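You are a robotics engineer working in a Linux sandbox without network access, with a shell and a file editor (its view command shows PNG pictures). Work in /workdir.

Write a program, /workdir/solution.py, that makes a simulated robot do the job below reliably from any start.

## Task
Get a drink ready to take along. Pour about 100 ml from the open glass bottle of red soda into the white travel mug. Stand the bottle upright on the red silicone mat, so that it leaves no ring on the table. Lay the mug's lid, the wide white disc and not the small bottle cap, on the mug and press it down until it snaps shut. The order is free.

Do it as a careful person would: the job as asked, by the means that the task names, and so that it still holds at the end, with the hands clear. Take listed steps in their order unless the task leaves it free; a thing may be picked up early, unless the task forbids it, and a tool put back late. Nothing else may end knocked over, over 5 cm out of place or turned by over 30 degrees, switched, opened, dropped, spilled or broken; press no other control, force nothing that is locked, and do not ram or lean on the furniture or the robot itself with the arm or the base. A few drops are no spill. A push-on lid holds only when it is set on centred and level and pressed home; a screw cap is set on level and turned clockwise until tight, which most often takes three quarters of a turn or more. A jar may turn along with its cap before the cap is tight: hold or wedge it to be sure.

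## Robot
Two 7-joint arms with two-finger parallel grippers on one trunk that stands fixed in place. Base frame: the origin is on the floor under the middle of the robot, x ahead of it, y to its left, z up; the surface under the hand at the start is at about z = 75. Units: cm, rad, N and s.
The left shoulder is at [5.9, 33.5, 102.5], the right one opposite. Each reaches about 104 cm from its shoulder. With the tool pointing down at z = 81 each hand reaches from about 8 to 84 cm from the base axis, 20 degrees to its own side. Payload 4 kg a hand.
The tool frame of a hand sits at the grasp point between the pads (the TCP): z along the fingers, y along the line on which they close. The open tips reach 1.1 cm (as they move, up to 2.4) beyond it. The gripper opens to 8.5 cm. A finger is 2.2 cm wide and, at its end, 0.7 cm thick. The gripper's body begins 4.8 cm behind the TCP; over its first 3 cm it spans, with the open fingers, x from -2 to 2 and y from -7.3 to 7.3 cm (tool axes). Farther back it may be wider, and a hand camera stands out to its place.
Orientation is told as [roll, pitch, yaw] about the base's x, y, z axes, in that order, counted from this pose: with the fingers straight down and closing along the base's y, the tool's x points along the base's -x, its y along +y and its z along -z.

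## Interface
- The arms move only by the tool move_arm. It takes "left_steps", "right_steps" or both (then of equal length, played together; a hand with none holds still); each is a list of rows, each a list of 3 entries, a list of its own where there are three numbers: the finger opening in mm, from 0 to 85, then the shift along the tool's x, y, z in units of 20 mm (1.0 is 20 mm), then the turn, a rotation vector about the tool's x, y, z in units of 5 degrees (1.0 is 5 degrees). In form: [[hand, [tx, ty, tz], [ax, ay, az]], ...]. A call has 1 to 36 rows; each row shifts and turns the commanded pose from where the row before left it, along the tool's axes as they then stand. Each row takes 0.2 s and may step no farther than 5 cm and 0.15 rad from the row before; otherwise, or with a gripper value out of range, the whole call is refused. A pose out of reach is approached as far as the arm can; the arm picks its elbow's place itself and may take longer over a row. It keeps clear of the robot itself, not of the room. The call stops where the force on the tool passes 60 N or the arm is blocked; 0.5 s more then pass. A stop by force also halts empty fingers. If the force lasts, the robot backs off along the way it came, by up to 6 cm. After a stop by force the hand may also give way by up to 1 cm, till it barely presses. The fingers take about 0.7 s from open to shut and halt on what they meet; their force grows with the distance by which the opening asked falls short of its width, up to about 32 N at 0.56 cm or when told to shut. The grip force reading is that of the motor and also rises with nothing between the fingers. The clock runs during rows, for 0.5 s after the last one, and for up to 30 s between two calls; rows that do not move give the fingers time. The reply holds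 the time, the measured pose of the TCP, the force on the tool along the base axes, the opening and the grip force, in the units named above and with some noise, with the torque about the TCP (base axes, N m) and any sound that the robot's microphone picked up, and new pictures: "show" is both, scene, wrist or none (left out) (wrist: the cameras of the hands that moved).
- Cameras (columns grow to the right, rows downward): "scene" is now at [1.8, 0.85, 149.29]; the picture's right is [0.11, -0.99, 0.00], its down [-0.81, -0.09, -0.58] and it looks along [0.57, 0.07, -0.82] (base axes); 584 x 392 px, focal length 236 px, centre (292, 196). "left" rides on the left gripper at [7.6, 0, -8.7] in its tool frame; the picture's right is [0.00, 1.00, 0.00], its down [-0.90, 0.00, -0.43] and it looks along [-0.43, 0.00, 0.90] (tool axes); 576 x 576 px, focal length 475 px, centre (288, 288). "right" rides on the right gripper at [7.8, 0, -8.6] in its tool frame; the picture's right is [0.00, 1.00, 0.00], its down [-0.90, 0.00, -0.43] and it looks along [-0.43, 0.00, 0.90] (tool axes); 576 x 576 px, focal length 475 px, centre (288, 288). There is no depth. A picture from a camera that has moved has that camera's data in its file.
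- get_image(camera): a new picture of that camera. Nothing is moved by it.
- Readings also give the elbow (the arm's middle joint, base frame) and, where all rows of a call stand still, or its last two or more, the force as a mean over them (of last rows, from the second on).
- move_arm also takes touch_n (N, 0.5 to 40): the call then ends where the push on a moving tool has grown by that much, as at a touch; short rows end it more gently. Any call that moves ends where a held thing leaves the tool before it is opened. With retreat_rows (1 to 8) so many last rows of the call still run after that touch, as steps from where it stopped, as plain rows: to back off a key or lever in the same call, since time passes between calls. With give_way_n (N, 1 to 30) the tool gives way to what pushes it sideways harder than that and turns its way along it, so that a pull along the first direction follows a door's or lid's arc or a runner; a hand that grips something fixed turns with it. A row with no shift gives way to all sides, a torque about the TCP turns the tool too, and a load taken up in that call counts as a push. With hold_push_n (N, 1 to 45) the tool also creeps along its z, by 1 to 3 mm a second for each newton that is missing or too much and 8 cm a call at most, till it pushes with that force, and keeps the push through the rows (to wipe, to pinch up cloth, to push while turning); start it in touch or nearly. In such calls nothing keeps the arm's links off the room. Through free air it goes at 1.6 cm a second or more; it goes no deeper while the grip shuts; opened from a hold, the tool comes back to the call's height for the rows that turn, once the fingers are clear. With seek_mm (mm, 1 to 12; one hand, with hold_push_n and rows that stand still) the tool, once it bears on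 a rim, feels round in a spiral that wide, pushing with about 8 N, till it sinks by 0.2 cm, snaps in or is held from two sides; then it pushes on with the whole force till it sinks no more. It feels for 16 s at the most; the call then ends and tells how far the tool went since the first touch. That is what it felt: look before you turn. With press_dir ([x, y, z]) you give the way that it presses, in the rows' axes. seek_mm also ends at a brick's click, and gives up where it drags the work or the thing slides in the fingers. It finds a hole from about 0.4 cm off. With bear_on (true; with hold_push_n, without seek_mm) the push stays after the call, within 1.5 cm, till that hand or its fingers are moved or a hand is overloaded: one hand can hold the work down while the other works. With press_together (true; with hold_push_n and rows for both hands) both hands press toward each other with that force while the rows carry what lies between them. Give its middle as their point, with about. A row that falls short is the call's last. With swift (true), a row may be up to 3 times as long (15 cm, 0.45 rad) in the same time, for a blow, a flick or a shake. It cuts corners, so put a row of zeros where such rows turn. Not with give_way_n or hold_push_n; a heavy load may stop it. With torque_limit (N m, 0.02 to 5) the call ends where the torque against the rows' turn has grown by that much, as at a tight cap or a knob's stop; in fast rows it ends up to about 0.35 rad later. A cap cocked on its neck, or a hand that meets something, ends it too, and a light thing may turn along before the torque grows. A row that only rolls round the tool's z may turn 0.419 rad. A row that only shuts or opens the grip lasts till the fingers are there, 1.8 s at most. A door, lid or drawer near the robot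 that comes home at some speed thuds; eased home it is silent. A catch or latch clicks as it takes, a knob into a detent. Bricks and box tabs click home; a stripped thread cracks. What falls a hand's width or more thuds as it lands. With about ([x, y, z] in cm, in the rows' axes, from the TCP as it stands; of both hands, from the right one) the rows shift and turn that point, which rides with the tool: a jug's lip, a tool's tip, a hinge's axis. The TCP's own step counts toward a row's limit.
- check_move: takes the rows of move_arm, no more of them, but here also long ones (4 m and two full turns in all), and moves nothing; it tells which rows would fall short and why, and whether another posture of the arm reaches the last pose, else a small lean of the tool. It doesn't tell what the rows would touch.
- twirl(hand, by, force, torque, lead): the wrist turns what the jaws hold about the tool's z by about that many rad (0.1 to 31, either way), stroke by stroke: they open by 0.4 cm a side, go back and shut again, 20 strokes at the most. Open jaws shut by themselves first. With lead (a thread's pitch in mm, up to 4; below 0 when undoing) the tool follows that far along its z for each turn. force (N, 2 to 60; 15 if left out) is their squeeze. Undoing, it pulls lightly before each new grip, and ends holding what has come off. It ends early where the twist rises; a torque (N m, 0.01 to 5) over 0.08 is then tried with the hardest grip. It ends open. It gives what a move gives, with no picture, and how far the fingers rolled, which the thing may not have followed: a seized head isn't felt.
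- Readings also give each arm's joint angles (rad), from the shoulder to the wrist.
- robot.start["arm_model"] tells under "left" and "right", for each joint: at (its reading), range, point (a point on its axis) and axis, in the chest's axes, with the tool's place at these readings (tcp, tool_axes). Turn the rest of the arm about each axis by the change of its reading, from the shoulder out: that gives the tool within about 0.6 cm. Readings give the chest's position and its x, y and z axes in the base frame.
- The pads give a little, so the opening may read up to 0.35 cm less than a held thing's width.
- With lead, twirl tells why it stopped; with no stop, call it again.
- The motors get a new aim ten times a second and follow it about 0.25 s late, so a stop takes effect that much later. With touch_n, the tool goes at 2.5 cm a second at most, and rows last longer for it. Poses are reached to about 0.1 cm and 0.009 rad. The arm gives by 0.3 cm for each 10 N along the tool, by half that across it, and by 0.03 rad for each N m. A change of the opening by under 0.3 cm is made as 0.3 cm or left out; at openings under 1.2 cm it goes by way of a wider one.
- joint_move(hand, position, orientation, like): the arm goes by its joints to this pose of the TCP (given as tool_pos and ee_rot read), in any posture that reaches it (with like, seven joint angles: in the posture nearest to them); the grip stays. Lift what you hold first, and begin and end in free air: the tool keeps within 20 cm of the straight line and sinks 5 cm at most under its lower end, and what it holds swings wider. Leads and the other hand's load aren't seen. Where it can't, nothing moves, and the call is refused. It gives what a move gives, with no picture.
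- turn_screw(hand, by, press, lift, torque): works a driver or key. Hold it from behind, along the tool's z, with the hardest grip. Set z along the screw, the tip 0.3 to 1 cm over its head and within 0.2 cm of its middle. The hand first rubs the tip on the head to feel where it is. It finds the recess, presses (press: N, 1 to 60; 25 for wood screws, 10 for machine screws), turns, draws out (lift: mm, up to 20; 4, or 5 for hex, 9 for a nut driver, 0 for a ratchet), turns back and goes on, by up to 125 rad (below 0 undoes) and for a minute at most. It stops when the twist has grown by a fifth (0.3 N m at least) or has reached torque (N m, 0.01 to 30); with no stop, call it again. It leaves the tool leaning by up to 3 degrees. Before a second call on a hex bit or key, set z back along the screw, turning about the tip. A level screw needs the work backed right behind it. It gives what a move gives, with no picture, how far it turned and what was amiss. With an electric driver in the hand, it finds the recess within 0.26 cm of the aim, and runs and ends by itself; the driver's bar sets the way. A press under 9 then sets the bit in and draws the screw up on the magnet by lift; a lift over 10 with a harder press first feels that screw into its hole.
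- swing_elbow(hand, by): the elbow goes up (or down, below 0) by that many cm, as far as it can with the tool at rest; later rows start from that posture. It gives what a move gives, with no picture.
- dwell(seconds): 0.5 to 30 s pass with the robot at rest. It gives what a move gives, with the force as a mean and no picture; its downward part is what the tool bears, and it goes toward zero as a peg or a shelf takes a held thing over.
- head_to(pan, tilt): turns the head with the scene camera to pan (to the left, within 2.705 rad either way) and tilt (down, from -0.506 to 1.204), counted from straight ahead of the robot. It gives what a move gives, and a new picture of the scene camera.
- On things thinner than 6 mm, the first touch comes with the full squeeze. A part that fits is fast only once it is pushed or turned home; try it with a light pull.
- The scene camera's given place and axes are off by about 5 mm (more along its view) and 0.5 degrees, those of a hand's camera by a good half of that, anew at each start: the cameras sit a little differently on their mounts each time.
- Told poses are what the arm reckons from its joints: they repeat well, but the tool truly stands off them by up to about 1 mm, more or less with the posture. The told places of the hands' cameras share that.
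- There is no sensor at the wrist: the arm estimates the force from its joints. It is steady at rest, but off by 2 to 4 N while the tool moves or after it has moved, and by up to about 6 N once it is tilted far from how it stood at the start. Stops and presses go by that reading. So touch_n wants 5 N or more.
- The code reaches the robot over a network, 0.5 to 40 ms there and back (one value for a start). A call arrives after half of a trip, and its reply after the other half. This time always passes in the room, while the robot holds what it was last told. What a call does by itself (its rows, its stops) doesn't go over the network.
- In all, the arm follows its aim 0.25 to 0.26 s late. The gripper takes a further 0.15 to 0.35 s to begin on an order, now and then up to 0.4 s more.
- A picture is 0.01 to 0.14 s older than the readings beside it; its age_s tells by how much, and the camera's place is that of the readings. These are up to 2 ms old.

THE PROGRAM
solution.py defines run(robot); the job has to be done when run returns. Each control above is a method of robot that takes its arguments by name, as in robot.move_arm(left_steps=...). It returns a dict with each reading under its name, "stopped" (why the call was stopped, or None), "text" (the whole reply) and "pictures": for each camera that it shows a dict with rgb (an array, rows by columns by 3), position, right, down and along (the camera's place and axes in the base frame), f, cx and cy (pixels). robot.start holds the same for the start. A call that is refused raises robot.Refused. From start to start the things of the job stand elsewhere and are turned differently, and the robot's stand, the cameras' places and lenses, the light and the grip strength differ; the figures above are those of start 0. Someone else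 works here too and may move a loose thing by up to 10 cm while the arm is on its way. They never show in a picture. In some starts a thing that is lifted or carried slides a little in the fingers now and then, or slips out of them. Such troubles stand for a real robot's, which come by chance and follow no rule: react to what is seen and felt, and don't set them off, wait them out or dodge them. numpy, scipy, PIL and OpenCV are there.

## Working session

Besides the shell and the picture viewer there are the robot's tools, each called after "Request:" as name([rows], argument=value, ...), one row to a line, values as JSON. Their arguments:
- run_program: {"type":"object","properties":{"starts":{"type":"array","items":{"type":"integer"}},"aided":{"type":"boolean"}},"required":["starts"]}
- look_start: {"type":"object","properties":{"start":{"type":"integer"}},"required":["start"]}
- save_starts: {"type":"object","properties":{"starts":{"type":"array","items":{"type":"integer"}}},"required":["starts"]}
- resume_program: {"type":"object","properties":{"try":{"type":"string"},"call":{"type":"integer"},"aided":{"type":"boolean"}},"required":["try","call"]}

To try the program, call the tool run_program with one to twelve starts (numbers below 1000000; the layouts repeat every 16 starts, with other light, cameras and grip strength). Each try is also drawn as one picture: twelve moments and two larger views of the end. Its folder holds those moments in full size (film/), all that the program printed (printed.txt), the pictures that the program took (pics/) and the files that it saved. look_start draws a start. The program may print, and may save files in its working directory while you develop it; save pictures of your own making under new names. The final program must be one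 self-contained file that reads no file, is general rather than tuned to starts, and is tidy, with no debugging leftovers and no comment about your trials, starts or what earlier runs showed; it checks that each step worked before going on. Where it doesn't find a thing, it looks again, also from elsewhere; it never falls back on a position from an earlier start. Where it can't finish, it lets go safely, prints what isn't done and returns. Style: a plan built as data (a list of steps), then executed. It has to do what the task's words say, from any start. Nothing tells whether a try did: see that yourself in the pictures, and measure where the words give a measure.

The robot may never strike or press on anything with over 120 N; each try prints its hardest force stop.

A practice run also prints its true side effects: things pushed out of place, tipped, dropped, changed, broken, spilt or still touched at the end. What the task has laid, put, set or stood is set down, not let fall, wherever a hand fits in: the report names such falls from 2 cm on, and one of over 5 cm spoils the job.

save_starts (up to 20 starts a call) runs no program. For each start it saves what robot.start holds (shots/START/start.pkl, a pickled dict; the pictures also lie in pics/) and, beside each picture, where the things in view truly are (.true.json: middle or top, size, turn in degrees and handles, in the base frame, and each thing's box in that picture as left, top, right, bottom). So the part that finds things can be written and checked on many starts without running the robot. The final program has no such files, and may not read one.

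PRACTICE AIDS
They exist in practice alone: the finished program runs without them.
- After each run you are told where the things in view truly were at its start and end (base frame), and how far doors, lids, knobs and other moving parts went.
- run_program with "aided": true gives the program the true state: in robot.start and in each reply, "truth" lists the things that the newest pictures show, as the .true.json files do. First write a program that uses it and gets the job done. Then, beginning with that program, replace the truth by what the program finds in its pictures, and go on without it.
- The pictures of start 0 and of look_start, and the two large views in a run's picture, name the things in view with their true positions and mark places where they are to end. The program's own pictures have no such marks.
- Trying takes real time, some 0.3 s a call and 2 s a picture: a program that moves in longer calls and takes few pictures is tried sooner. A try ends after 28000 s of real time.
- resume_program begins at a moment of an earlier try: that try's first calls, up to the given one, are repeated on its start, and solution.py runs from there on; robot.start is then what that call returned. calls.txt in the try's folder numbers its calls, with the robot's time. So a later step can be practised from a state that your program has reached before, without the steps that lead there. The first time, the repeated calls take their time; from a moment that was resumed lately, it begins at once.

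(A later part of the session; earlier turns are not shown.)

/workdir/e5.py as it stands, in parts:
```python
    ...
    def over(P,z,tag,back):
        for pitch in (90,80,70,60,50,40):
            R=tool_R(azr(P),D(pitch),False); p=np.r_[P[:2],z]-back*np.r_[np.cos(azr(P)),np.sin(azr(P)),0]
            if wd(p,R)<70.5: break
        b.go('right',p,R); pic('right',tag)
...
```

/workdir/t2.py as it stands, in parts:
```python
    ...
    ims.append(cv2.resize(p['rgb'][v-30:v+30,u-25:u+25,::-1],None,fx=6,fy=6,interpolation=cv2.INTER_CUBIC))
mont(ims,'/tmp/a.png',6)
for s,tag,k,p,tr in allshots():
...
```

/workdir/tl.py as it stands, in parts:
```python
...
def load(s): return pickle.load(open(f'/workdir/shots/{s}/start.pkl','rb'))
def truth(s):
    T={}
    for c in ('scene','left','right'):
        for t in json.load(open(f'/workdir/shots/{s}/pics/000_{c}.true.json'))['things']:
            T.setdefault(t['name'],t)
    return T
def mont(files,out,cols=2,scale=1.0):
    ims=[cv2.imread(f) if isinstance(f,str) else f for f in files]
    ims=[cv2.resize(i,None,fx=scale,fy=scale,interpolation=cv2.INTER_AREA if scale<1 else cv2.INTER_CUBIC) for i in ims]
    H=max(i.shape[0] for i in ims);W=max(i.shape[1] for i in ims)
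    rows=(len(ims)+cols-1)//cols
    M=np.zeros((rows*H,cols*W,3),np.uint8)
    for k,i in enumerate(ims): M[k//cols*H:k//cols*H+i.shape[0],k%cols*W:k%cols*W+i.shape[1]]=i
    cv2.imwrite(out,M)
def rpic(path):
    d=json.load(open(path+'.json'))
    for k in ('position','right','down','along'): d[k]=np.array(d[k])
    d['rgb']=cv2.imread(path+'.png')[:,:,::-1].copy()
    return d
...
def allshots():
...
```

```bash
cd /workdir && cat > src/10_head.py <<'E'
"""Pour 100 ml of soda into the travel mug, stand the bottle on the mat and snap the lid on.

The right hand lifts the bottle out from among the other things by its neck and stands it on
the mat. The left hand takes it by the body and pours in portions while the right hand's camera
reads the level in the mug, and stands it back on the mat. The right hand then fits the lid.
Lengths are in cm and angles in rad, in the base frame.
"""
import warnings
from collections import Counter, namedtuple

import cv2
import numpy as np
from scipy import ndimage
from scipy.spatial.transform import Rotation, Slerp

warnings.filterwarnings("ignore", message="Gimbal lock")
deg = np.radians
UP = np.array([0.0, 0.0, 1.0])

# ---------------------------------------------------------------- sizes of the things

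TABLE_Z = 75.0
MAT_LENGTH, MAT_WIDTH, MAT_H = 29.0, 13.5, 0.4
BOTTLE_R, BOTTLE_H, MOUTH_R = 3.05, 21.2, 1.25
BAND_LOW, BAND_HIGH = 8.14, 10.48           # the label's red band, above the bottle's foot
MUG_H, MUG_DEPTH, MUG_RING_H = 12.5, 12.2, 7.5
MUG_R, MUG_INNER_R, MUG_FLOOR_R = 3.42, 3.17, 3.0
LID_R, LID_TOP_R, LID_H = 3.55, 3.25, 1.0
MAT_Z, RIM_Z = TABLE_Z + MAT_H, TABLE_Z + MUG_H
BAND_MIDDLE = (BAND_LOW + BAND_HIGH) / 2

# ---------------------------------------------------------------- geometry


def unit(v):
    return v / np.linalg.norm(v, axis=-1, keepdims=True)


def at_height(points, z):
    """The same x and y, at height z."""
    xy = np.asarray(points, float)[..., :2]
    return np.concatenate([xy, np.full(xy.shape[:-1] + (1,), float(z))], axis=-1)


def apart(a, b):
    """The level distance between points."""
    return np.linalg.norm(a[..., :2] - b[..., :2], axis=-1)


def bearing(start, end):
    return np.arctan2(end[..., 1] - start[..., 1], end[..., 0] - start[..., 0])


def spokes(angles):
    """Level unit vectors with these bearings."""
    return np.stack([np.cos(angles), np.sin(angles), np.zeros_like(angles)], axis=-1)


def ring(count):
    return spokes(np.arange(count) * 2 * np.pi / count)


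def grid(reach, step):
    """Offsets on a regular grid that reaches so far either way along each axis."""
    axes = [np.arange(-r, r + step / 2, step) for r in reach]
    return np.stack(np.meshgrid(*axes, indexing="ij"), axis=-1).reshape(-1, len(reach))


def ramp(value, low, high):
    return np.clip((value - low) / (high - low), 0, 1)


E
cat > src/20_see.py <<'E'
# ---------------------------------------------------------------- seeing


class View:
    """A picture with its camera; looks up image channels at points of the room."""

    def __init__(self, picture):
        self.origin = np.array(picture["position"], float)
        self.axes = unit(np.array([picture[k] for k in ("right", "down", "along")], float))
        self.f = picture["f"]
        self.centre = np.array([picture["cx"], picture["cy"]]) - 0.5
        rgb = cv2.GaussianBlur(np.asarray(picture["rgb"], np.float32), (0, 0), 0.6)
        rgb /= max(np.percentile(rgb[..., 0], 80), 60.0)
        self.r, self.g, self.b = (np.ascontiguousarray(rgb[..., i]) for i in range(3))
        self.redness = self.r - self.g
        self.purity = self.redness / (self.r + self.g + 0.05)
        self.paleness = (rgb.min(axis=2) + 0.02) / (rgb.max(axis=2) + 0.02)
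        self.relief = np.hypot(cv2.Sobel(self.g, -1, 1, 0), cv2.Sobel(self.g, -1, 0, 1)) / 8

    def pixels(self, points):
        local = (points - self.origin) @ self.axes.T
        return self.centre + self.f * local[..., :2] / np.maximum(local[..., 2:], 0.01)

    def shows(self, points, margin=10):
        uv = self.pixels(points)
        return ((uv >= margin) & (uv < np.array(self.g.shape[::-1]) - margin)).all(axis=-1)

    def read(self, channel, points):
        uv = self.pixels(points)
        return ndimage.map_coordinates(channel, [uv[..., 1], uv[..., 0]], order=1, mode="nearest")

    def pixel_size(self, points):
        return np.linalg.norm(points - self.origin, axis=-1, keepdims=True) / self.f

    def facing(self, points, spread):
        """Level directions, spread round the one that leads from each point to the camera."""
        return spokes(bearing(points, self.origin)[..., None] + spread)

    def crossing(self, points, z):
        """Where the lines of sight to these points pass the height z."""
        rays = points - self.origin
        return self.origin + rays * (z - self.origin[2]) / rays[..., 2:]


def rim_score(view, centres):
    """How well the mug's light rim, round a darker and smooth hollow, shows at each place."""
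    rim, out = centres[:, None], ring(32)
    gap = np.maximum(1.2 * view.pixel_size(rim), 0.1)
    light = view.read(view.g, rim + out * (MUG_INNER_R + gap / 1.5))
    dark = view.read(view.g, rim + out * (MUG_INNER_R - gap * 1.5))
    edge = np.clip((light - dark) / (light + dark + 0.1) / 0.15, -1, 1).mean(axis=1)
    hollow = rim + np.concatenate([out[::4] * 0.8, out[2::4] * 1.5, out[::2] * 2.1])
    smooth = ramp(np.median(view.read(view.relief, hollow), axis=1), 0.07, 0.025)
    white = ramp(np.median(view.read(view.paleness, rim + out * (MUG_INNER_R + 0.1)), axis=1), 0.3, 0.5)
    return edge * smooth * white * view.shows(centres)


def mug_score(view, centres):
    """As rim_score, for a view from the side that also shows the plain wall and its black ring."""
    feet = centres - UP * MUG_H
    wall = feet[:, None] + MUG_R * view.facing(feet, deg(np.linspace(-45, 45, 7)))
    plain = np.array([view.read(view.g, wall + UP * (MUG_RING_H + h)) for h in (-3, -2, 2, 3)])
    line = np.min([view.read(view.g, wall + UP * (MUG_RING_H + h)) for h in (-0.4, 0, 0.4)], axis=0)
    tone = plain.mean(axis=0) + 0.05
    ringed = ramp(np.median(1 - line / tone, axis=1), 0.0, 0.25)
    even = ramp(np.median(plain.std(axis=0) / tone, axis=1), 0.2, 0.06)
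    return rim_score(view, centres) * (0.4 + 0.6 * ringed) * (0.3 + 0.7 * even)


def lid_score(view, centres):
    """How well a plain pale disc of the lid's size shows with its top face at each place."""
    top, out = centres[:, None], ring(32)
    gap = np.maximum(view.pixel_size(top), 0.1)
    radii = (LID_TOP_R - gap, (LID_TOP_R + LID_R) / 2, LID_R + gap)
    step = ramp(np.ptp([view.read(view.b, top + out * r) for r in radii], axis=0), 0, 0.08)
    edge = (step.mean(axis=1) + 2 * np.quantile(step, 0.15, axis=1)) / 3
    face = top + np.concatenate([out[::4] * 1.0, out[2::4] * 1.8, out[::2] * 2.4])
    inside = view.read(view.b, face)
    uneven = np.abs(inside - np.median(inside, axis=1, keepdims=True)).mean(axis=1)
    clutter = np.median(view.read(view.relief, top + np.concatenate([out * 5.0, out * 6.0])), axis=1)
    plain = np.exp(-(uneven / 0.05) ** 2 - (clutter / 0.03) ** 2)
    pale = ramp(np.median(view.read(view.paleness, face), axis=1), 0.4, 0.6)
    light = ramp(np.median(view.read(view.g, face), axis=1), 0.35, 0.6)
    return edge * plain * pale * light * view.shows(centres)


def bottle_score(view, feet):
    """How well the label's red band, light below and dark above, shows over each place."""
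    wall = feet[:, None] + BOTTLE_R * view.facing(feet, deg(np.linspace(-60, 60, 9)))
    beside = feet[:, None] + (BOTTLE_R + 0.9) * view.facing(feet, deg(np.array([-90, 90])))

    def at(channel, height, points=wall):
        return view.read(channel, points + UP * height)

    band = np.minimum(at(view.redness, BAND_MIDDLE - 0.45), at(view.redness, BAND_MIDDLE + 0.35))
    label = ramp(band - at(view.redness, BAND_LOW - 0.9), 0, 0.35).mean(axis=1)
    soda = ramp(at(view.r, BAND_MIDDLE) - at(view.r, BAND_HIGH + 2.0), -0.2, 0.2).mean(axis=1)
    narrow = ramp(band.mean(axis=1) - at(view.redness, BAND_MIDDLE, beside).mean(axis=1), 0, 0.2)
    return label * soda * (1 + narrow) / 2 * view.shows(feet + UP * BAND_MIDDLE)


def mat_score(view, centres, heading):
    """How well a red oblong of the mat's size, lying along a heading, shows at each place."""
    axes = spokes(heading + deg(np.array([0, 90])))
    half = np.array([MAT_LENGTH, MAT_WIDTH]) / 2
    cells = grid((1, 1), 0.5)
    border = cells[np.abs(cells).max(axis=1) > 0.9]

    def red(offsets):
        return ramp(view.read(view.purity, centres[:, None] + offsets @ axes), 0.25, 0.4).mean(axis=1)

    return (red(cells * (half - 1.2)) - red(border * (half + 1.2))) * view.shows(centres)


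def peaks(score, places, count):
    """The best few places of a score that lie apart from each other, with their scores."""
    values = np.concatenate([score(part) for part in np.array_split(places, 1 + len(places) // 4000)])
    found = []
    for _ in range(count):
        best = values.argmax()
        found.append((places[best], float(values[best])))
        values[apart(places, places[best]) < 4.0] = -np.inf
    return found


E
cat > src/25_fit.py <<'E'
def rim_outline(view, centres, gap):
    """The strength of the rim's inner edge, for rims with these centres."""
    out = ring(48)
    light, dark = (view.read(view.g, centres[:, None] + out * (MUG_INNER_R + g)) for g in (gap, -gap))
    return np.tanh((light - dark) / (light + dark + 0.1) / 0.2).mean(axis=1)


def lid_outline(view, centres, gap):
    """The strength of the edge of the lid's top face, less that of any edge just inside it."""
    out = ring(48)
    outer, inner, face = (view.read(view.g, centres[:, None] + out * (LID_TOP_R + g))
                          for g in (gap, -gap, -gap - 0.35))
    return (np.tanh(np.abs(outer - inner) / 0.08) - 0.7 * np.tanh(np.abs(inner - face) / 0.15)).mean(axis=1)


def band_outline(view, feet, gap):
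    """The strength of the red band's four edges, for bottles with these foot centres."""
    def step(inside, outside):
        red, other = (view.read(view.purity, feet[:, None] + offsets) for offsets in (inside, outside))
        return np.tanh((red - other) / 0.3).mean(axis=1)

    wall = BOTTLE_R * view.facing(feet, deg(np.linspace(-65, 65, 13)))
    top = step(wall + UP * (BAND_HIGH - 1.5 * gap), wall + UP * (BAND_HIGH + 1.5 * gap))
    bottom = step(wall + UP * (BAND_LOW + 1.5 * gap), wall + UP * (BAND_LOW - 1.5 * gap))
    grazing = np.arccos(min(BOTTLE_R / apart(view.origin, feet.mean(axis=0)), 1))
    flanks = view.facing(feet, np.repeat([-grazing, grazing], 4))
    heights = UP * np.tile(np.linspace(BAND_LOW + 0.4, BAND_HIGH - 0.4, 4), 2)[:, None]
    sides = step(flanks * (BOTTLE_R - gap) + heights, flanks * (BOTTLE_R + gap) + heights)
    return (top + bottom + sides) / 3


def fit(view, thing, guess, reach=0.72):
    """Searches round a guess, ever finer, for the point where a thing's outline shows best.

    The search runs across and along the line of sight, so the outline's size gives the
    distance. Returns the point, or None if the outline is too weak to be the thing's.
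    """
    mark = guess + UP * thing.mark_h
    sight = unit(mark - view.origin)
    across = unit(np.cross(sight, view.axes[1]))
    axes = np.array([across, np.cross(sight, across), 3 * sight])
    for step, span in ((0.12, (reach, reach, 0.6)), (0.04, (0.16,) * 3), (0.012, (0.048,) * 3)):
        points = guess + grid(span, step) @ axes
        strength = thing.outline(view, points, max(step, 1.2 * view.pixel_size(mark)[0]))
        guess = points[strength.argmax()]
    return guess if strength.max() > 0.45 else None


def locate(view, thing, near):
    """A thing's place in a close view, searched round a place at about its height; or None."""
    places = near + grid((13, 13, 0), 0.2)
    for place, score in peaks(lambda part: thing.close_score(view, part), places, 4):
        found = fit(view, thing, place) if score > 0.3 else None
        if found is not None and abs(found[2] - near[2]) < 1.6:
            return found
    return None


def stands_on_mat(view, foot):
    """Whether the mat shows all round the bottle's foot, as far round as the view goes."""
    around = foot + (BOTTLE_R + 0.9) * view.facing(foot, deg(np.linspace(-110, 110, 23)))
    return np.mean(view.read(view.purity, around) > 0.3) > 0.9


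def band_top(view, hand):
    """How far above the TCP, along the held bottle, its band seems to end; or None."""
    heights = np.arange(-2.0, 3.5, 0.03)
    angles = deg(np.linspace(-55, 55, 15))
    wall = BOTTLE_R * np.column_stack([np.zeros_like(angles), np.sin(angles), -np.cos(angles)])
    points = hand.at + (wall + heights[:, None, None] * [1, 0, 0]) @ hand.axes.T

    def purity(shift):
        return view.read(view.purity, points + hand.axes[:, 0] * shift)

    strength = np.median(np.minimum(purity(-0.12), purity(-0.4)) - purity(0.12), axis=1)
    return heights[strength.argmax()] if strength.max() > 0.2 else None


def inner_radius(depth):
    return MUG_INNER_R + (MUG_FLOOR_R - MUG_INNER_R) * depth / MUG_DEPTH


def floor_look(view, rim):
    """Purity of red and lightness, against the rim's, of what covers the mug's floor."""
    floor = rim - UP * MUG_DEPTH + np.concatenate([ring(24) * r for r in (0.8, 1.4, 2.0, 2.6)])
    floor = floor[apart(view.crossing(floor, rim[2]), rim) < MUG_INNER_R - 0.3]
    light = np.median(view.read(view.g, rim + ring(32) * (MUG_INNER_R + 0.12)))
    return np.median(view.read(view.purity, floor)), np.median(view.read(view.g, floor)) / light


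def soda_volume(view, rim):
    """The volume in ml up to the line where the red soda meets the mug's far wall."""
    depths = np.arange(2.0, MUG_DEPTH + 0.5, 0.03)
    far = -view.facing(rim, deg(np.linspace(-60, 60, 25)))

    def wall(shift):
        return rim + far * inner_radius(depths + shift)[:, None, None] - UP * (depths + shift)[:, None, None]

    above, below = view.read(view.g, wall(-0.25)), view.read(view.g, wall(0.25))
    seen = apart(view.crossing(wall(0.25), rim[2]), rim) < MUG_INNER_R - 0.1
    red = ramp(view.read(view.purity, wall(0.6)), 0.15, 0.35)
    depth = depths[((above - below) * red * seen).sum(axis=1).argmax()]
    return max(0.0, np.pi * inner_radius((depth + MUG_DEPTH) / 2) ** 2 * (MUG_DEPTH - depth))


E
cat > src/30_move.py <<'E'
# ---------------------------------------------------------------- poses

OPEN, SHUT = 85, 0
SHOULDER = np.array([5.9, -33.5, 102.5])    # the right one
WRIST_REACH, HAND_LENGTH = 70.5, 31.0
CAMERA_AT, CAMERA_LEAN = np.array([7.7, 0.0, -8.65]), deg(25.5)
DOWN_AXES = np.diag([-1.0, 1.0, -1.0])
HAND_CORNERS = np.array([[x, s * y, z] for s in (-1, 0, 1) for x, y, z in (
    (0, 5.5, 1), (2, 7.3, -5), (-2, 7.3, -5), (6, 2.2, -8), (10, 2.2, -7.5), (-4.5, 3, -10))], float)


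class Pose(namedtuple("Pose", "at axes")):
    """The TCP's place and, as columns, the tool's axes."""

    def moved(self, shift):
        return Pose(self.at + shift, self.axes)

    def back(self, distance):
        return self.moved(-distance * self.axes[:, 2])

    def raised_to(self, z):
        return Pose(at_height(self.at, max(z, self.at[2])), self.axes)


def pointing(heading, pitch):
    return spokes(heading) * np.cos(pitch) - UP * np.sin(pitch)


def tool_axes(heading, pitch, camera_up=True):
    """Fingers that point along a heading, pitched down, and close along a level line."""
    z = pointing(heading, pitch)
    x = pointing(heading, pitch - np.pi / 2) * (1 if camera_up else -1)
    return np.column_stack([x, np.cross(z, x), z])


def camera_pose(camera_at, axes):
    return Pose(camera_at - axes @ CAMERA_AT, axes)


def steepest(pitches, poses_for):
    """The first of the pitches (degrees) at which the right arm reaches all poses; else the last."""
    for pitch in deg(pitches):
        if all(np.linalg.norm(pose.back(HAND_LENGTH).at - SHOULDER) < WRIST_REACH for pose in poses_for(pitch)):
            break
    return pitch


def clear_pose(at, pitch, obstacles, leeway):
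    """A right-hand pose, headed so that the hand stays clear of (place, radius, top) obstacles."""
    outward = bearing(SHOULDER, at)

    def merit(turn):
        corners = at + HAND_CORNERS @ tool_axes(outward + turn, pitch).T
        gaps = [np.maximum(apart(corners, place) - radius, corners[:, 2] - top).min()
                for place, radius, top in obstacles]
        return min([3.0] + gaps) - 0.4 * abs(turn)

    return Pose(at, tool_axes(outward + max(np.linspace(-leeway, leeway, 29), key=merit), pitch))


def rows_through(poses, opening, step, turn, eased):
    """The rows of move_arm that lead from the first pose through the others."""
    places = np.array([pose.at for pose in poses])
    turns = Rotation.from_matrix([pose.axes for pose in poses])
    legs = np.maximum(np.linalg.norm(np.diff(places, axis=0), axis=1) / step,
                      (turns[:-1].inv() * turns[1:]).magnitude() / turn)
    marks = np.concatenate([[0], np.cumsum(legs + 1e-6)])
    share = np.linspace(0, 1, 1 + int(np.ceil(marks[-1] * (1.5 if eased else 1))))
    times = marks[-1] * np.clip(share ** 2 * (3 - 2 * share) if eased else share, 0, 1)
    places = np.column_stack([np.interp(times, marks, column) for column in places.T])
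    turns = Slerp(marks, turns)(times)
    shifts = turns[:-1].inv().apply(np.diff(places, axis=0)) / 2
    twists = (turns[:-1].inv() * turns[1:]).as_rotvec() / deg(5)
    return [[opening, shift.tolist(), twist.tolist()] for shift, twist in zip(shifts, twists)]


# ---------------------------------------------------------------- the robot

Station = namedtuple("Station", "hand pose joints")
LEFT_STATION = Station("left", Pose(np.array([42.0, 46, 108]), tool_axes(deg(-65), 0)),
                       [-0.7, 0.7, 0, 1.9, 2.1, -1.5, -0.5])
BOTTLE_STATION = Station("right", Pose(np.array([33.0, -38, 116]), tool_axes(deg(30), deg(90), False)),
                         [0, 0.1, 0, 1.5, 0, 1.5, -2.5])
MUG_STATION = Station("right", Pose(np.array([33.0, -38, 116]), tool_axes(deg(20), deg(90))),
                      [0, 0.1, 0, 1.5, 0, 1.5, 0.5])
CLEAR_Z = TABLE_Z + 27.0                    # an empty hand passes over everything at this height


class Setback(Exception):
    """A step did not work out; the message says how."""


class Hands:
    """The robot's controls, in terms of poses."""

    def __init__(self, robot):
        self.robot, self.state = robot, robot.start
        self.opening = {"left": OPEN, "right": OPEN}
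        self.heard = ""

    def call(self, control, **arguments):
        try:
            reply = getattr(self.robot, control)(**arguments)
        except self.robot.Refused as refusal:
            raise Setback(f"{control} was refused: {refusal}") from None
        self.state = {**self.state, **reply}
        self.heard += " ".join(line for line in reply["text"].splitlines() if line.startswith("heard"))
        return reply

    def pose(self, hand):
        axes = Rotation.from_euler("xyz", self.state[hand + "_ee_rot"]).as_matrix() @ DOWN_AXES
        return Pose(np.array(self.state[hand + "_tool_pos"], float), axes)

    def view(self, camera):
        return View(self.call("get_image", camera=camera)["pictures"][camera])

    def play(self, hand, rows, **options):
        """Runs the rows; returns why they were stopped, or None."""
        for first in range(0, len(rows), 36):
            stopped = self.call("move_arm", **{hand + "_steps": rows[first:first + 36]}, **options)["stopped"]
            if stopped:
                return stopped
        return None

    def follow(self, hand, poses, step=4.5, turn=0.14):
        """Shifts and turns the hand as from the first pose through the others."""
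        stopped = self.play(hand, rows_through(poses, self.opening[hand], step, turn, True))
        if stopped:
            raise Setback(f"the {hand} hand was {stopped}")

    def move(self, hand, *poses, within=0.5, **pace):
        """Leads the hand through the poses, and corrects what it misses the last one by."""
        for _ in range(3):
            self.follow(hand, [self.pose(hand), *poses], **pace)
            poses = poses[-1:]
            miss = np.linalg.norm(self.pose(hand).at - poses[0].at)
            if miss < within:
                return
        if miss > max(within, 1.0):
            raise Setback(f"the {hand} hand falls {miss:.1f} cm short of its aim")

    def lower(self, hand, low, high):
        """Lowers the hand until it bears on something, which is due between two TCP heights."""
        for _ in range(3):
            now = self.pose(hand)
            rows = rows_through([now, Pose(at_height(now.at, low), now.axes)], self.opening[hand], 0.2, 0.1, False)
            stopped = self.play(hand, rows, touch_n=8)
            if not stopped or "as much as was asked" not in stopped:
                raise Setback(f"the {hand} hand was {stopped}" if stopped else f"the {hand} hand met no support")
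            if self.pose(hand).at[2] < high:
                return
        raise Setback(f"something is in the way under the {hand} hand")

    def grip(self, hand, opening):
        """Opens or shuts the fingers; returns their width."""
        self.opening[hand] = opening
        self.play(hand, [[opening, [0, 0, 0], [0, 0, 0]]] * 4)
        return self.state[hand + "_width"]

    def take(self, hand, width):
        """Shuts the fingers on a thing that is about so wide."""
        found = self.grip(hand, SHUT)
        if abs(found - width) > 0.5:
            self.grip(hand, OPEN)
            raise Setback(f"the {hand} fingers met {found:.1f} cm where {width:.1f} cm were due")

    def holds(self, hand):
        return self.opening[hand] == SHUT and self.state[hand + "_width"] > 1.0

    def withdraw(self, hand):
        """Draws the empty hand back from where it works, up to a clear height."""
        now = self.pose(hand)
        if now.at[2] < CLEAR_Z - 3:
            away = now.back(10) if now.axes[2, 2] > -0.3 or now.axes[2, 0] < -0.1 else now
            self.move(hand, away, away.raised_to(CLEAR_Z), within=2.5)

    def park(self, station):
        self.withdraw(station.hand)
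        now, (at, axes) = self.pose(station.hand), station.pose
        if np.linalg.norm(now.at - at) > 1 or np.abs(now.axes - axes).max() > 0.05:
            turn = Rotation.from_matrix(axes @ DOWN_AXES).as_euler("xyz")
            reply = self.call("joint_move", hand=station.hand, position=at.tolist(),
                              orientation=turn.tolist(), like=station.joints)
            if reply["stopped"]:
                raise Setback(f"the {station.hand} hand was {reply['stopped']}")


E
cat > src/40_job.py <<'E'
# ---------------------------------------------------------------- finding the things


def pour_heading(rim):
    """The way the bottle points in pouring; near the robot it swings so that its foot stays clear."""
    return -deg(40) * ramp(rim[0], 48, 32)


def bottle_look(foot):
    heading = bearing(SHOULDER, foot) + deg(20)

    def pose(pitch):
        camera_at = at_height(foot, TABLE_Z + BAND_MIDDLE) - 32 * pointing(heading, 0.65 * pitch + deg(3))
        return camera_pose(camera_at, tool_axes(heading, pitch, False))

    return pose(steepest((55, 45, 35), lambda pitch: [pose(pitch)]))


def mug_look(rim):
    heading = pour_heading(rim) + deg(70)
    return camera_pose(at_height(rim, RIM_Z + 25) - 10.5 * spokes(heading), tool_axes(heading, deg(44)))


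def lid_look(top):
    return camera_pose(at_height(top, RIM_Z + 25), tool_axes(bearing(SHOULDER, top), deg(90) - CAMERA_LEAN))


Thing = namedtuple("Thing", "name heights mark_h far_score close_score outline look station")
BOTTLE = Thing("bottle", [TABLE_Z], BAND_MIDDLE, bottle_score, bottle_score, band_outline,
               bottle_look, BOTTLE_STATION)
MUG = Thing("mug", [RIM_Z], 0, mug_score, rim_score, rim_outline, mug_look, MUG_STATION)
LID = Thing("lid", [TABLE_Z + LID_H, RIM_Z + LID_H], 0, lid_score, lid_score, lid_outline,
            lid_look, MUG_STATION)
WORK_MIDDLE, WORK_REACH = np.array([62.0, 0.0, 0.0]), (38, 44, 0)
HEAD_TURNS = [(0.0, 0.9), (-0.3, 0.75), (0.3, 1.05)]


class Job(Hands):
    """The robot with what it has learnt about the things, and what it has achieved."""

    def __init__(self, robot):
        super().__init__(robot)
        self.places = {}                    # by name: the bottle's foot, the rim's and the lid's centre
        self.achieved = set()
        self.put_down = None                # the step that puts down what a hand holds
        self.spot = None                    # the bottle's place on the mat
        self.neck_pitch = None              # the right hand's pitch on the bottle's neck
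        self.band_seen = None               # band_top at the moment of the left hand's grip
        self.grip_h = BODY_GRIP_H           # the left hand's height on the bottle
        self.empty_lightness = None         # floor_look of the empty mug
        self.lid_pitch = None               # the right hand's pitch on the lid
        self.lid_taken = None               # the pose in which the lid was gripped
        self.lid_bias = np.zeros(3)         # how far off centre the lid has come to lie so far

    def scene_views(self):
        for pan, tilt in HEAD_TURNS:
            yield View(self.call("head_to", pan=pan, tilt=tilt)["pictures"]["scene"])

    def hints(self, thing):
        """Where to look for a thing: where it was, where the head sees its like, then all over."""
        if thing.name in self.places:
            yield self.places[thing.name]
        self.park(thing.station)
        tried = []
        for view in self.scene_views():
            places = [at_height(WORK_MIDDLE, z) + grid(WORK_REACH, 0.4) for z in thing.heights]
            found = [peak for level in places for peak in peaks(lambda p: thing.far_score(view, p), level, 3)]
            for place, score in sorted(found, key=lambda peak: -peak[1]):
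                if score > 0.3 and all(np.linalg.norm(place - other) > 5 for other in tried):
                    tried.append(place)
                    yield place
        for z in thing.heights:
            yield from at_height(WORK_MIDDLE, z) + grid((10, 20, 0), 20) - [8, 8, 0]

    def find(self, thing):
        """Finds a thing with the right hand's camera, which ends up looking straight at it."""
        for place in self.hints(thing):
            for _ in range(3):
                look = thing.look(place)
                if np.linalg.norm(look.back(HAND_LENGTH).at - SHOULDER) > WRIST_REACH + 2:
                    break
                self.move("right", look, within=1.0)
                view = self.view("right")
                levels = sorted(thing.heights, key=lambda z: abs(z - place[2]))
                found = (locate(view, thing, at_height(place, z)) for z in levels)
                aimed, place = place, next((p for p in found if p is not None), None)
                if place is None:
                    break
                if apart(place, aimed) < 3:
                    self.places[thing.name] = place
                    return place
        self.places.pop(thing.name, None)
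        raise Setback(f"the {thing.name} is nowhere to be seen")


# ---------------------------------------------------------------- steps: the bottle onto the mat

NECK_GRIP_H, NECK_WIDTH = 19.9, 2.75
BODY_GRIP_H, BODY_WIDTH = 8.5, 5.95
CARRY_Z = RIM_Z + 2.0                       # the height of a carried bottle's foot


def choose_spot(job):
    """Finds the mat and, on its middle line, a place for the bottle with room beside the mug."""
    job.park(LEFT_STATION)
    job.park(BOTTLE_STATION)
    places = at_height(WORK_MIDDLE, MAT_Z) + grid(WORK_REACH, 0.8)
    for view in job.scene_views():
        (centre, score), heading = max(
            ((peaks(lambda p: mat_score(view, p, heading), places, 1)[0], heading)
             for heading in deg(np.arange(-90, 90, 10))), key=lambda found: found[0][1])
        if score > 0.55:
            [(mug, _)] = peaks(lambda p: mug_score(view, p), at_height(WORK_MIDDLE, RIM_Z) + grid(WORK_REACH, 0.4), 1)
            spots = centre + np.arange(-6, 6)[:, None] * spokes(heading)
            job.spot = spots[(np.minimum(apart(spots, mug), 13) - 0.2 * apart(spots, centre)).argmax()]
            return
    raise Setback("the mat is nowhere to be seen")


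def neck_pose(foot, pitch):
    return Pose(foot + UP * NECK_GRIP_H, tool_axes(bearing(SHOULDER, foot) + deg(20), pitch, False))


def lifted(foot):
    """Where a bottle's foot is lifted to: above the mug's height, and a little nearer."""
    return at_height(foot, CARRY_Z) - 3 * spokes(bearing(SHOULDER, foot))


def take_neck(job):
    foot = at_height(job.find(BOTTLE), TABLE_Z)
    feet = [foot, lifted(foot), at_height(job.spot, CARRY_Z), job.spot]
    job.neck_pitch = steepest((70, 60, 50, 40, 35), lambda pitch: [neck_pose(f, pitch) for f in feet])
    grip = neck_pose(foot, job.neck_pitch)
    job.move("right", grip.back(6), grip, within=0.25, step=2.5)
    job.take("right", NECK_WIDTH)
    job.put_down = stand_by_neck
    job.move("right", grip.moved(UP * 7), neck_pose(lifted(foot), job.neck_pitch), within=1.5, step=2.5)


def stand_by_neck(job):
    down = neck_pose(job.spot, job.neck_pitch)
    carry_z = CARRY_Z + NECK_GRIP_H
    if apart(job.pose("right").at, down.at) > 2:
        job.move("right", job.pose("right").raised_to(carry_z), down.raised_to(carry_z), within=1.5, step=3.5)
    job.move("right", down.moved(UP * 3.2), step=2.5)
    job.lower("right", down.at[2] - 1.5, down.at[2] + 2.6)
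    job.grip("right", OPEN)
    job.places["bottle"] = job.spot
    job.park(MUG_STATION)


def body_pose(foot, grip_h=BODY_GRIP_H):
    return Pose(foot + UP * grip_h, tool_axes(deg(-75), 0))


def check_bottle(job):
    """Looks from the left hand whether the bottle stands on the mat, and exactly where."""
    job.achieved.discard(ON_MAT)
    for back, rise in ((14, 5), (20, 12)):
        job.move("left", body_pose(job.places["bottle"]).back(back).moved(UP * rise))
        view = job.view("left")
        foot = locate(view, BOTTLE, at_height(job.places["bottle"], MAT_Z))
        if foot is not None:
            job.places["bottle"] = at_height(foot, MAT_Z)
            if stands_on_mat(view, foot):
                job.achieved.add(ON_MAT)
                return
    raise Setback("the bottle is not seen standing on the mat")


# ---------------------------------------------------------------- steps: pouring

TARGET_ML, SHORTFALL_ML = 100.0, 4.0
FIRST_TILT, LAST_TILT = deg(58), deg(105)
TILT_PER_ML = deg(1 / 26)                   # a little less than the bottle needs where it flows fastest


def read_mug(job):
    """One look into the mug: the soda's volume in ml, or None while foam covers it."""
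    view = job.view("right")
    rim = fit(view, MUG, job.places["mug"])
    if rim is None:
        raise Setback("the mug is no longer where it was")
    job.places["mug"] = rim
    purity, lightness = floor_look(view, rim)
    if purity > 0.3:
        return soda_volume(view, rim)
    job.empty_lightness = job.empty_lightness or lightness
    return 0.0 if lightness < 1.3 * job.empty_lightness else None


def settled_volume(job):
    """Waits until the flow has stopped and the foam has gone, and reads the volume."""
    for wait in (2.5, 6, 3, 3, 3, 4, 6, 10):
        job.call("dwell", seconds=wait)
        volume = read_mug(job)
        if volume is not None:
            return volume
    raise Setback("the level in the mug cannot be read")


def watch_mug(job):
    if np.abs(job.pose("right").axes - BOTTLE_STATION.pose.axes).max() < 0.05:
        job.park(MUG_STATION)
    job.move("right", mug_look(job.find(MUG)))
    settled_volume(job)


def take_body(job):
    check_bottle(job)
    job.spot = job.places["bottle"]
    grip = body_pose(job.spot)
    job.move("left", grip.back(7), grip, within=0.25, step=2.5)
    job.take("left", BODY_WIDTH)
    job.put_down, job.grip_h = stand_by_body, BODY_GRIP_H
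    job.achieved.discard(ON_MAT)
    job.band_seen = band_top(job.view("left"), job.pose("left"))
    job.move("left", body_pose(at_height(job.spot, CARRY_Z)), step=2.5)


def check_grip(job):
    """Sees how far the bottle has slid along in the left hand."""
    if not job.holds("left"):
        raise Setback("the bottle has left the hand")
    band = band_top(job.view("left"), job.pose("left"))
    if band is None or job.band_seen is None or abs(band - job.band_seen) > 2.5:
        raise Setback("the bottle has slid too far in the hand")
    job.grip_h = BODY_GRIP_H + job.band_seen - band


def pour_pose(job, tilt):
    """The left hand's pose that holds the tilted bottle's lip just over the mug's mouth."""
    rim = job.places["mug"]
    heading = pour_heading(rim)
    along, under = pointing(heading, tilt - np.pi / 2), pointing(heading, tilt)
    lip = at_height(rim, RIM_Z + 2.2) - 0.8 * spokes(heading)
    axes = np.column_stack([along, under, np.cross(along, under)]) * [1, -1, -1]
    return Pose(lip - MOUTH_R * under - (BOTTLE_H - job.grip_h) * along, axes).raised_to(TABLE_Z + 14.5)


def beside_mug(job):
    """The bottle upright at carrying height, next to the mug."""
    return Pose(at_height(pour_pose(job, FIRST_TILT).at, CARRY_Z + BODY_GRIP_H), pour_pose(job, 0).axes)


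def pour(job):
    """Tilts the bottle step by step; at each tilt the flow stops by itself and the level is read."""
    read_mug(job)
    job.move("left", beside_mug(job), step=3.5)
    check_grip(job)
    tilt, volume = FIRST_TILT, settled_volume(job)
    held = pour_pose(job, tilt)
    job.move("left", held, within=0.25, turn=0.09)
    while volume < TARGET_ML - SHORTFALL_ML:
        tilt += np.clip((TARGET_ML - volume) * TILT_PER_ML, deg(0.35), deg(3))
        if tilt > LAST_TILT:
            raise Setback(f"the bottle runs dry with {volume:.0f} ml in the mug")
        check_grip(job)
        before, held = held, pour_pose(job, tilt)
        job.follow("left", [before, held], step=0.3, turn=deg(0.35))
        volume = settled_volume(job)
    job.achieved.add(POURED)
    print(f"The mug holds {volume:.0f} ml.")


def stand_by_body(job):
    down = body_pose(job.spot)
    if job.pose("left").axes[2, 0] < 0.95:
        job.move("left", pour_pose(job, FIRST_TILT), beside_mug(job), turn=0.1)
    if apart(job.pose("left").at, down.at) > 2:
        job.move("left", down.raised_to(CARRY_Z + BODY_GRIP_H), step=3.5)
    job.move("left", body_pose(job.spot, job.grip_h + 2.8), step=2.5)
    job.lower("left", down.at[2] - 2.0, job.spot[2] + job.grip_h + 2.2)
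    job.grip("left", OPEN)
    job.places["bottle"] = job.spot
    job.move("left", job.pose("left").back(8), step=2.5)


def park_left(job):
    job.park(LEFT_STATION)


# ---------------------------------------------------------------- steps: the lid

LID_WIDTH, LID_CENTRED = 7.0, 0.16
FINGER_HALF_WIDTH, OPEN_TIP, SHUT_TIP = 1.1, 1.1, 2.4
PRESS_N = 38


def lowest_tip(axes, tip):
    """From the TCP to the lowest place of the finger tips, which reach so far beyond it."""
    return tip * axes[:, 2] - FINGER_HALF_WIDTH * axes[:, 0] * (axes[2, 0] > 0.05)


def lid_grip(job, top, pitch, leeway):
    """The pose that grips a lid with its top face here, clear of the mug and the bottle."""
    obstacles = [(job.places["bottle"], BOTTLE_R, MAT_Z + BOTTLE_H)]
    if top[2] < RIM_Z:
        obstacles.append((job.places["mug"], MUG_R, RIM_Z))
    axes = clear_pose(top, pitch, obstacles, leeway).axes
    tip = lowest_tip(axes, OPEN_TIP)
    return Pose(top - UP * (LID_H - 0.45) - tip * [0.5, 0.5, 1], axes)


def over_mug(job, pitch):
    """The pose that sets a lid on the mug, and one above from which the rim shows past the lid."""
    rim = at_height(job.places["mug"], RIM_Z)
    down = lid_grip(job, rim + UP * LID_H, pitch, deg(50))
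    sight = down.axes @ [-np.sin(deg(8.5)), 0, np.cos(deg(8.5))]
    camera_h = 9.0 + (down.axes @ CAMERA_AT)[2]
    return down, camera_pose(rim + sight * camera_h / sight[2], down.axes)


def take_lid(job):
    top = job.find(LID)
    on_mug = top[2] > RIM_Z - 2
    if not on_mug:
        job.find(MUG)
        job.lid_bias = np.zeros(3)
    job.lid_pitch = steepest((90, 80, 70, 60, 50), lambda pitch: over_mug(job, pitch))
    top_z, leeway = (RIM_Z + LID_H, deg(50)) if on_mug else (TABLE_Z + LID_H, deg(130))
    grip = lid_grip(job, at_height(top, top_z), job.lid_pitch, leeway)
    if not on_mug:
        job.move("right", grip.raised_to(CLEAR_Z - 2), within=1.0)
    job.move("right", grip.moved(UP * 4.5))
    top = fit(job.view("right"), LID, at_height(top, top_z), reach=1.44)
    if top is None:
        raise Setback("the lid is no longer where it was")
    grip = grip.moved(at_height(top - job.places["lid"], 0))
    if not on_mug:
        job.move("right", grip.moved(UP * 1.2), within=0.15, step=2)
        job.lower("right", grip.at[2] - 1.2, grip.at[2] + 0.35)
        grip = job.pose("right").moved(UP * 0.45)
    job.move("right", grip, within=0.15, step=2)
    job.take("right", LID_WIDTH)
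    job.put_down, job.lid_taken = return_lid, job.pose("right")
    job.move("right", job.pose("right").raised_to(RIM_Z + 6), step=3)


def set_lid(job, down):
    job.move("right", down.moved(UP * 1.5), within=0.08, step=3)
    job.lower("right", down.at[2] - 1.8, down.at[2] + 1.0)
    job.grip("right", OPEN)


def return_lid(job):
    job.move("right", job.pose("right").raised_to(RIM_Z + 6), job.lid_taken.raised_to(RIM_Z + 6))
    set_lid(job, job.lid_taken)


def lay_lid(job):
    """Sees the lid and the rim in one picture, sets the one on the other and checks the result."""
    down, above = over_mug(job, job.lid_pitch)
    job.move("right", above, within=0.25)
    view, hand = job.view("right"), job.pose("right")
    rim = locate(view, MUG, at_height(job.places["mug"], RIM_Z))
    top = fit(view, LID, hand.at - UP * 0.2, reach=1.44)
    if not job.holds("right") or rim is None or top is None:
        raise Setback("the lid in the hand or the mug's rim is not seen")
    job.places["mug"] = rim
    job.places["lid"] = rim + UP * LID_H
    job.heard = ""
    set_lid(job, Pose(at_height(hand.at + rim - top - job.lid_bias, down.at[2]), down.axes))
    job.move("right", job.pose("right").moved(UP * 3), above, within=0.25, step=3)
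    top = fit(job.view("right"), LID, job.places["lid"], reach=1.44)
    if top is None:
        raise Setback("the lid is not seen on the mug")
    if apart(top, rim) > LID_CENTRED and "snap" not in job.heard:
        job.lid_bias += at_height(top - rim, 0) * 0.7
        raise Setback(f"the lid lies {apart(top, rim):.2f} cm off centre")


def press_lid(job):
    """Presses straight down on the lid's middle with shut fingers, and listens for the snap."""
    axes = job.pose("right").axes
    touch = Pose(at_height(job.places["lid"], RIM_Z + LID_H) - lowest_tip(axes, SHUT_TIP), axes)
    job.grip("right", SHUT)
    job.move("right", touch.moved(UP * 1.2), within=0.15, step=3)
    job.lower("right", touch.at[2] - 1.0, touch.at[2] + 0.6)
    job.play("right", [[SHUT, [0, 0, 0], [0, 0, 0]]] * 18, hold_push_n=PRESS_N, press_dir=(-axes[2]).tolist())
    job.move("right", touch.moved(UP * 4), step=2)
    job.grip("right", OPEN)
    if "snap" not in job.heard:
        raise Setback("the lid did not snap")
    job.achieved.add(CLOSED)


def park_right(job):
    job.park(MUG_STATION)


# ---------------------------------------------------------------- the plan

ON_MAT = "stand the bottle on the mat"
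POURED = "pour 100 ml into the mug"
CLOSED = "snap the lid onto the mug"
ATTEMPTS = 6

Step = namedtuple("Step", "goal action")
PLAN = [
    Step(ON_MAT, choose_spot),
    Step(ON_MAT, take_neck),
    Step(ON_MAT, stand_by_neck),
    Step(ON_MAT, check_bottle),
    Step(POURED, watch_mug),
    Step(POURED, take_body),
    Step(POURED, pour),
    Step(POURED, stand_by_body),
    Step(POURED, check_bottle),
    Step(POURED, park_left),
    Step(CLOSED, take_lid),
    Step(CLOSED, lay_lid),
    Step(CLOSED, press_lid),
    Step(CLOSED, park_right),
]


def let_go(job):
    """Puts down what a hand holds, and draws both hands clear."""
    job.call("dwell", seconds=1.0)
    if job.holds("left") or job.holds("right"):
        put_down = job.put_down
        put_down(job)
        if put_down is stand_by_body:
            check_bottle(job)
    for hand in ("right", "left"):
        if job.opening[hand] != OPEN:
            job.grip(hand, OPEN)
    job.withdraw("right")
    job.park(LEFT_STATION)


def open_goals(job):
    return [goal for goal in dict.fromkeys(step.goal for step in PLAN) if goal not in job.achieved]


def run(robot):
    """Runs the steps of the first open goal; after a setback, lets go and takes stock again."""
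    job, attempts = Job(robot), Counter()
    while open_goals(job) and attempts[open_goals(job)[0]] < ATTEMPTS:
        goal = open_goals(job)[0]
        attempts[goal] += 1
        try:
            for step in PLAN:
                if step.goal == goal:
                    step.action(job)
        except Setback as setback:
            print(f"Setback in {step.action.__name__}: {setback}.")
            for _ in range(3):
                try:
                    let_go(job)
                    break
                except Setback as hindrance:
                    print(f"Setback in letting go: {hindrance}.")
            else:
                break
    print("Not done: " + "; ".join(open_goals(job)) + "." if open_goals(job) else "The drink is ready.")
E
cat > dbg.py <<'E'


# ======== development shim
import builtins as _b, time as _t
_log=open('log.txt','w'); np.set_printoptions(precision=2,suppress=True)
def L(*a): _b.print(*a,file=_log,flush=True)
def print(*a): _b.print(*a); L('PRINT',*a)
_T={}; _n=[0]
_call=Hands.call
def call(self,control,**k):
    _n[0]+=1
    r=_call(self,control,**k)
    for t in r.get('truth') or []: _T[t['name']]=t
    h='left' if 'left_steps' in k or k.get('hand')=='left' else 'right'
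    if control in('move_arm','joint_move'):
        s=self.state
        L(_n[0],'t%.1f'%s['clock'],control[:5],h[0],len(k.get(h+'_steps',[])),s[h+'_tool_pos'],'w',s[h+'_width'],'F',s[h+'_force'],'q',np.array(s[h+'_joint angles']),{a:b for a,b in k.items() if a in('touch_n','hold_push_n')} or '',(r['stopped'] or '')[:90],[l for l in r['text'].split('\n') if l.startswith('heard')] or '')
    else: L(_n[0],control,k,[l for l in r['text'].split('\n') if l.startswith('heard')] or '')
    return r
Hands.call=call
def _wrap(name,show=None):
    f=globals()[name]
    def g(*a,**k):
        r=f(*a,**k); L('   ',name,*(show(*a) if show else ()),'->',np.array(r) if r is not None else None); return r
    globals()[name]=g
_N={'bottle':'cranberry soda bottle','mug':'white travel mug','lid':'mug lid'}
_wrap('fit',lambda v,t,g,*a:(t.name,g,'truth',_T.get(_N[t.name],{}).get('centre')))
for _f in ('stands_on_mat','band_top','floor_look','soda_volume'): _wrap(_f)
_pp=pour_pose
def pour_pose(job,tilt):
    L('    tilt %.2f (now %.2f) grip_h %.2f'%(np.degrees(tilt),np.degrees(np.arccos(job.pose('left').axes[2,0])),job.grip_h)); return _pp(job,tilt)
def _step(s):
    def act(job): L('==',s.action.__name__); s.action(job)
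    act.__name__=s.action.__name__
    return Step(s.goal,act)
PLAN=[_step(s) for s in PLAN]
E
cat > mk.sh <<'E'
#!/bin/sh
cd /workdir; cat src/*.py > final.py
if [ "$1" = final ]; then cp final.py solution.py; else cat final.py dbg.py $2 > solution.py; fi
python -m pyflakes final.py 2>/dev/null; python -c "import ast;ast.parse(open('solution.py').read())"; wc -l final.py
E
chmod +x mk.sh; ./mk.sh; cat > t4.py <<'E'
from tl import *
import time,glob
exec(open('final.py').read())
np.set_printoptions(precision=2,suppress=True)
A=[a for a in allshots() if a[1]=='survey' and a[2]=='scene']
for s,tag,k,p,tr in A:
    view=View(p); t=time.time()
    places = at_height(WORK_MIDDLE, MAT_Z) + grid(WORK_REACH, 0.8)
    (centre, score), heading = max(((peaks(lambda p: mat_score(view, p, heading), places, 1)[0], heading) for heading in deg(np.arange(-90, 90, 10))), key=lambda found: found[0][1])
    print(s,centre[:2]-tr['mat'],round(score,2),np.degrees(heading),round(time.time()-t,1))
for f in sorted(glob.glob('runs/005_start1/pics/*right.png')):
    v=View(rpic(f[:-4])); rim=fit(v,MUG,np.array([54,-7.2,87.5]))
    print(f[-13:],rim,np.array(floor_look(v,rim)),round(soda_volume(v,rim),1))
for s in (0,2,3,4,5,6):
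    F=sorted(glob.glob(f'runs/004_start{s}/pics/*left.png'))[1:]
    m=np.array(truth(s)['silicone iron rest']['centre']); foot=np.r_[m[:2]-[2,0],75.4]
    o=[]
    for f in F[:2]:
        v=View(rpic(f[:-4])); q=locate(v,BOTTLE,foot); o+=[None if q is None else (q-foot,bool(stands_on_mat(v,q)))]
    for f in F[2:]:
        v=View(rpic(f[:-4])); ax=np.column_stack([-0.903*v.axes[1]-0.43*v.axes[2],v.axes[0],-0.43*v.axes[1]+0.903*v.axes[2]])
        o+=[round(float(band_top(v,Pose(v.origin-ax@CAMERA_AT,ax))),2)]
    print(s,o)
E
python t4.py
```

```text
946 final.py
7 [ 0.6 -0.6] 0.71 0.0 0.8
8 [-0.2  0.2] 0.67 0.0 0.6
9 [-0.4 -0.4] 0.63 0.0 0.9
10 [0.6 0.2] 0.49 0.0 0.7
11 [-0.2  0.4] 0.73 0.0 0.6
12 [0.6 1. ] 0.49 0.0 0.7
13 [ 0.2 -0.4] 0.57 0.0 0.7
14 [0.2 0.8] 0.67 0.0 0.7
15 [0.2 0.6] 0.65 0.0 0.6
16 [ 0.2 -0.2] 0.56 0.0 0.7
20 [-1.  -0.8] 0.68 0.0 0.6
22 [-0.2 -0.8] 0.86 0.0 0.6
106_right.png [54.35 -7.46 87.8 ] [0.07 0.32] 302.2
109_right.png [54.36 -7.43 87.73] [0.07 0.53] 195.1
113_right.png [54.36 -7.44 87.73] [0.07 0.56] 121.1
117_right.png [54.36 -7.43 87.73] [0.07 0.54] 213.2
122_right.png [54.36 -7.44 87.73] [0.07 0.6 ] 281.8
124_right.png [54.36 -7.43 87.73] [0.07 0.63] 207.7
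129_right.png [54.36 -7.43 87.73] [0.07 0.7 ] 294.8
135_right.png [54.36 -7.43 87.73] [0.06 0.72] 291.1
140_right.png [54.35 -7.45 87.8 ] [0.62 0.04] 79.9
146_right.png [54.35 -7.45 87.8 ] [0.59 0.05] 68.6
151_right.png [54.35 -7.45 87.8 ] [0.59 0.05] 68.6
157_right.png [54.35 -7.45 87.8 ] [0.6  0.05] 68.6
159_right.png [54.35 -7.45 87.8 ] [0.59 0.05] 83.4
163_right.png [54.35 -7.46 87.8 ] [0.59 0.04] 69.5
168_right.png [54.35 -7.46 87.8 ] [0.62 0.04] 66.9
172_right.png [54.35 -7.44 87.77] [0.6  0.05] 82.5
176_right.png [54.35 -7.46 87.8 ] [0.61 0.05] 85.1
181_right.png [54.35 -7.46 87.8 ] [0.6  0.05] 84.3
185_right.png [54.35 -7.44 87.77] [0.59 0.05] 84.3
0 [(array([ 0.1 , -0.37, -0.29]), True), (array([ 0.02, -0.09, -0.09]), True), 2.02, 2.05]
2 [(array([ 0.24, -0.9 , -0.97]), True), (array([ 0.16, -0.8 , -0.85]), True), 1.66, 1.66]
3 [(array([-0.05, -0.09, -0.15]), True), (array([-0.13,  0.07, -0.02]), True), 2.11, 2.23]
4 [(array([ 0.16, -0.51, -0.15]), True), (array([ 0.12, -0.37,  0.05]), True), 2.2, 2.2]
5 [(array([ 0.38, -0.4 ,  0.06]), True), (array([ 0.36, -0.3 ,  0.14]), True), 2.38, 2.32]
6 [(array([ 0.06, -0.47, -0.45]), True), (array([ 0.05, -0.38, -0.29]), True), 2.02, 1.15]
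```

```bash
cd /workdir && cat > t5.py <<'E'
from tl import *
import time,glob
exec(open('final.py').read())
np.set_printoptions(precision=2,suppress=True,linewidth=200)
A=[a for a in allshots() if a[1]=='survey' and a[2]=='scene']
for s in range(16):
    T=truth(s); m=np.array(T['silicone iron rest']['centre'][:2])
    A.append((s,'start','scene',load(s)['pictures']['scene'],{'mat':m}))
print([ (s,*[round(float(np.median(View(p).read(View(p).purity,np.r_[tr['mat'],75.4]+o+grid((8,2,0),1)))),2) for o in ([0,0,0],[0,13,0])]) for s,_,_,p,tr in A])
print([ (s,*[round(float(np.median(View(p).read(View(p).purity,np.r_[tr['mat'],75.4]+o+grid((2,2,0),1)))),2) for o in ([0,0,0],[0,-12,0])]) for s,tag,_,p,tr in allshots() if tag=='lid'])
ims=[]
for n in ('146','159'):
    p=rpic(f'runs/005_start1/pics/{n}_right'); v=View(p); rim=fit(v,MUG,np.array([54,-7.2,87.5]))
    d=np.arange(7,13,0.02); far=-v.facing(rim,deg(np.linspace(-90,90,300)))
    P=rim+far*inner_radius(d)[:,None,None]-UP*d[:,None,None]
    q=v.pixels(P).astype(np.float32); im=cv2.remap(p['rgb'],q[...,0],q[...,1],cv2.INTER_LINEAR)[:,:,::-1].copy()
    for k in range(7,13): cv2.putText(im,str(k),(0,(k-7)*50+4),0,0.4,(255,255,255)); im[(k-7)*50,15:25]=255
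    ims.append(im)
mont(ims,'/tmp/a.png',2,2.5)
E
python t5.py
```

```text
[(7, 0.38, 0.13), (8, 0.37, 0.11), (9, 0.36, 0.11), (10, 0.34, 0.08), (11, 0.38, 0.13), (12, 0.34, 0.09), (13, 0.36, 0.1), (14, 0.37, 0.11), (15, 0.36, 0.11), (16, 0.36, 0.1), (20, 0.37, 0.11), (22, 0.4, 0.15), (0, 0.35, 0.09), (1, 0.38, 0.12), (2, 0.37, 0.11), (3, 0.4, 0.14), (4, 0.37, 0.12), (5, 0.37, 0.11), (6, 0.36, 0.1), (7, 0.38, 0.12), (8, 0.37, 0.1), (9, 0.36, 0.11), (10, 0.34, 0.08), (11, 0.38, 0.13), (12, 0.34, 0.08), (13, 0.36, 0.1), (14, 0.37, 0.11), (15, 0.36, 0.11)]
[(7, 0.37, 0.11), (8, 0.37, 0.13), (9, 0.35, 0.11), (10, 0.37, 0.12), (11, 0.37, 0.12), (12, 0.38, 0.1), (13, 0.37, 0.12), (14, 0.37, 0.12), (15, 0.37, 0.1), (16, 0.35, 0.11), (20, 0.4, 0.12), (22, 0.07, 0.11)]
```

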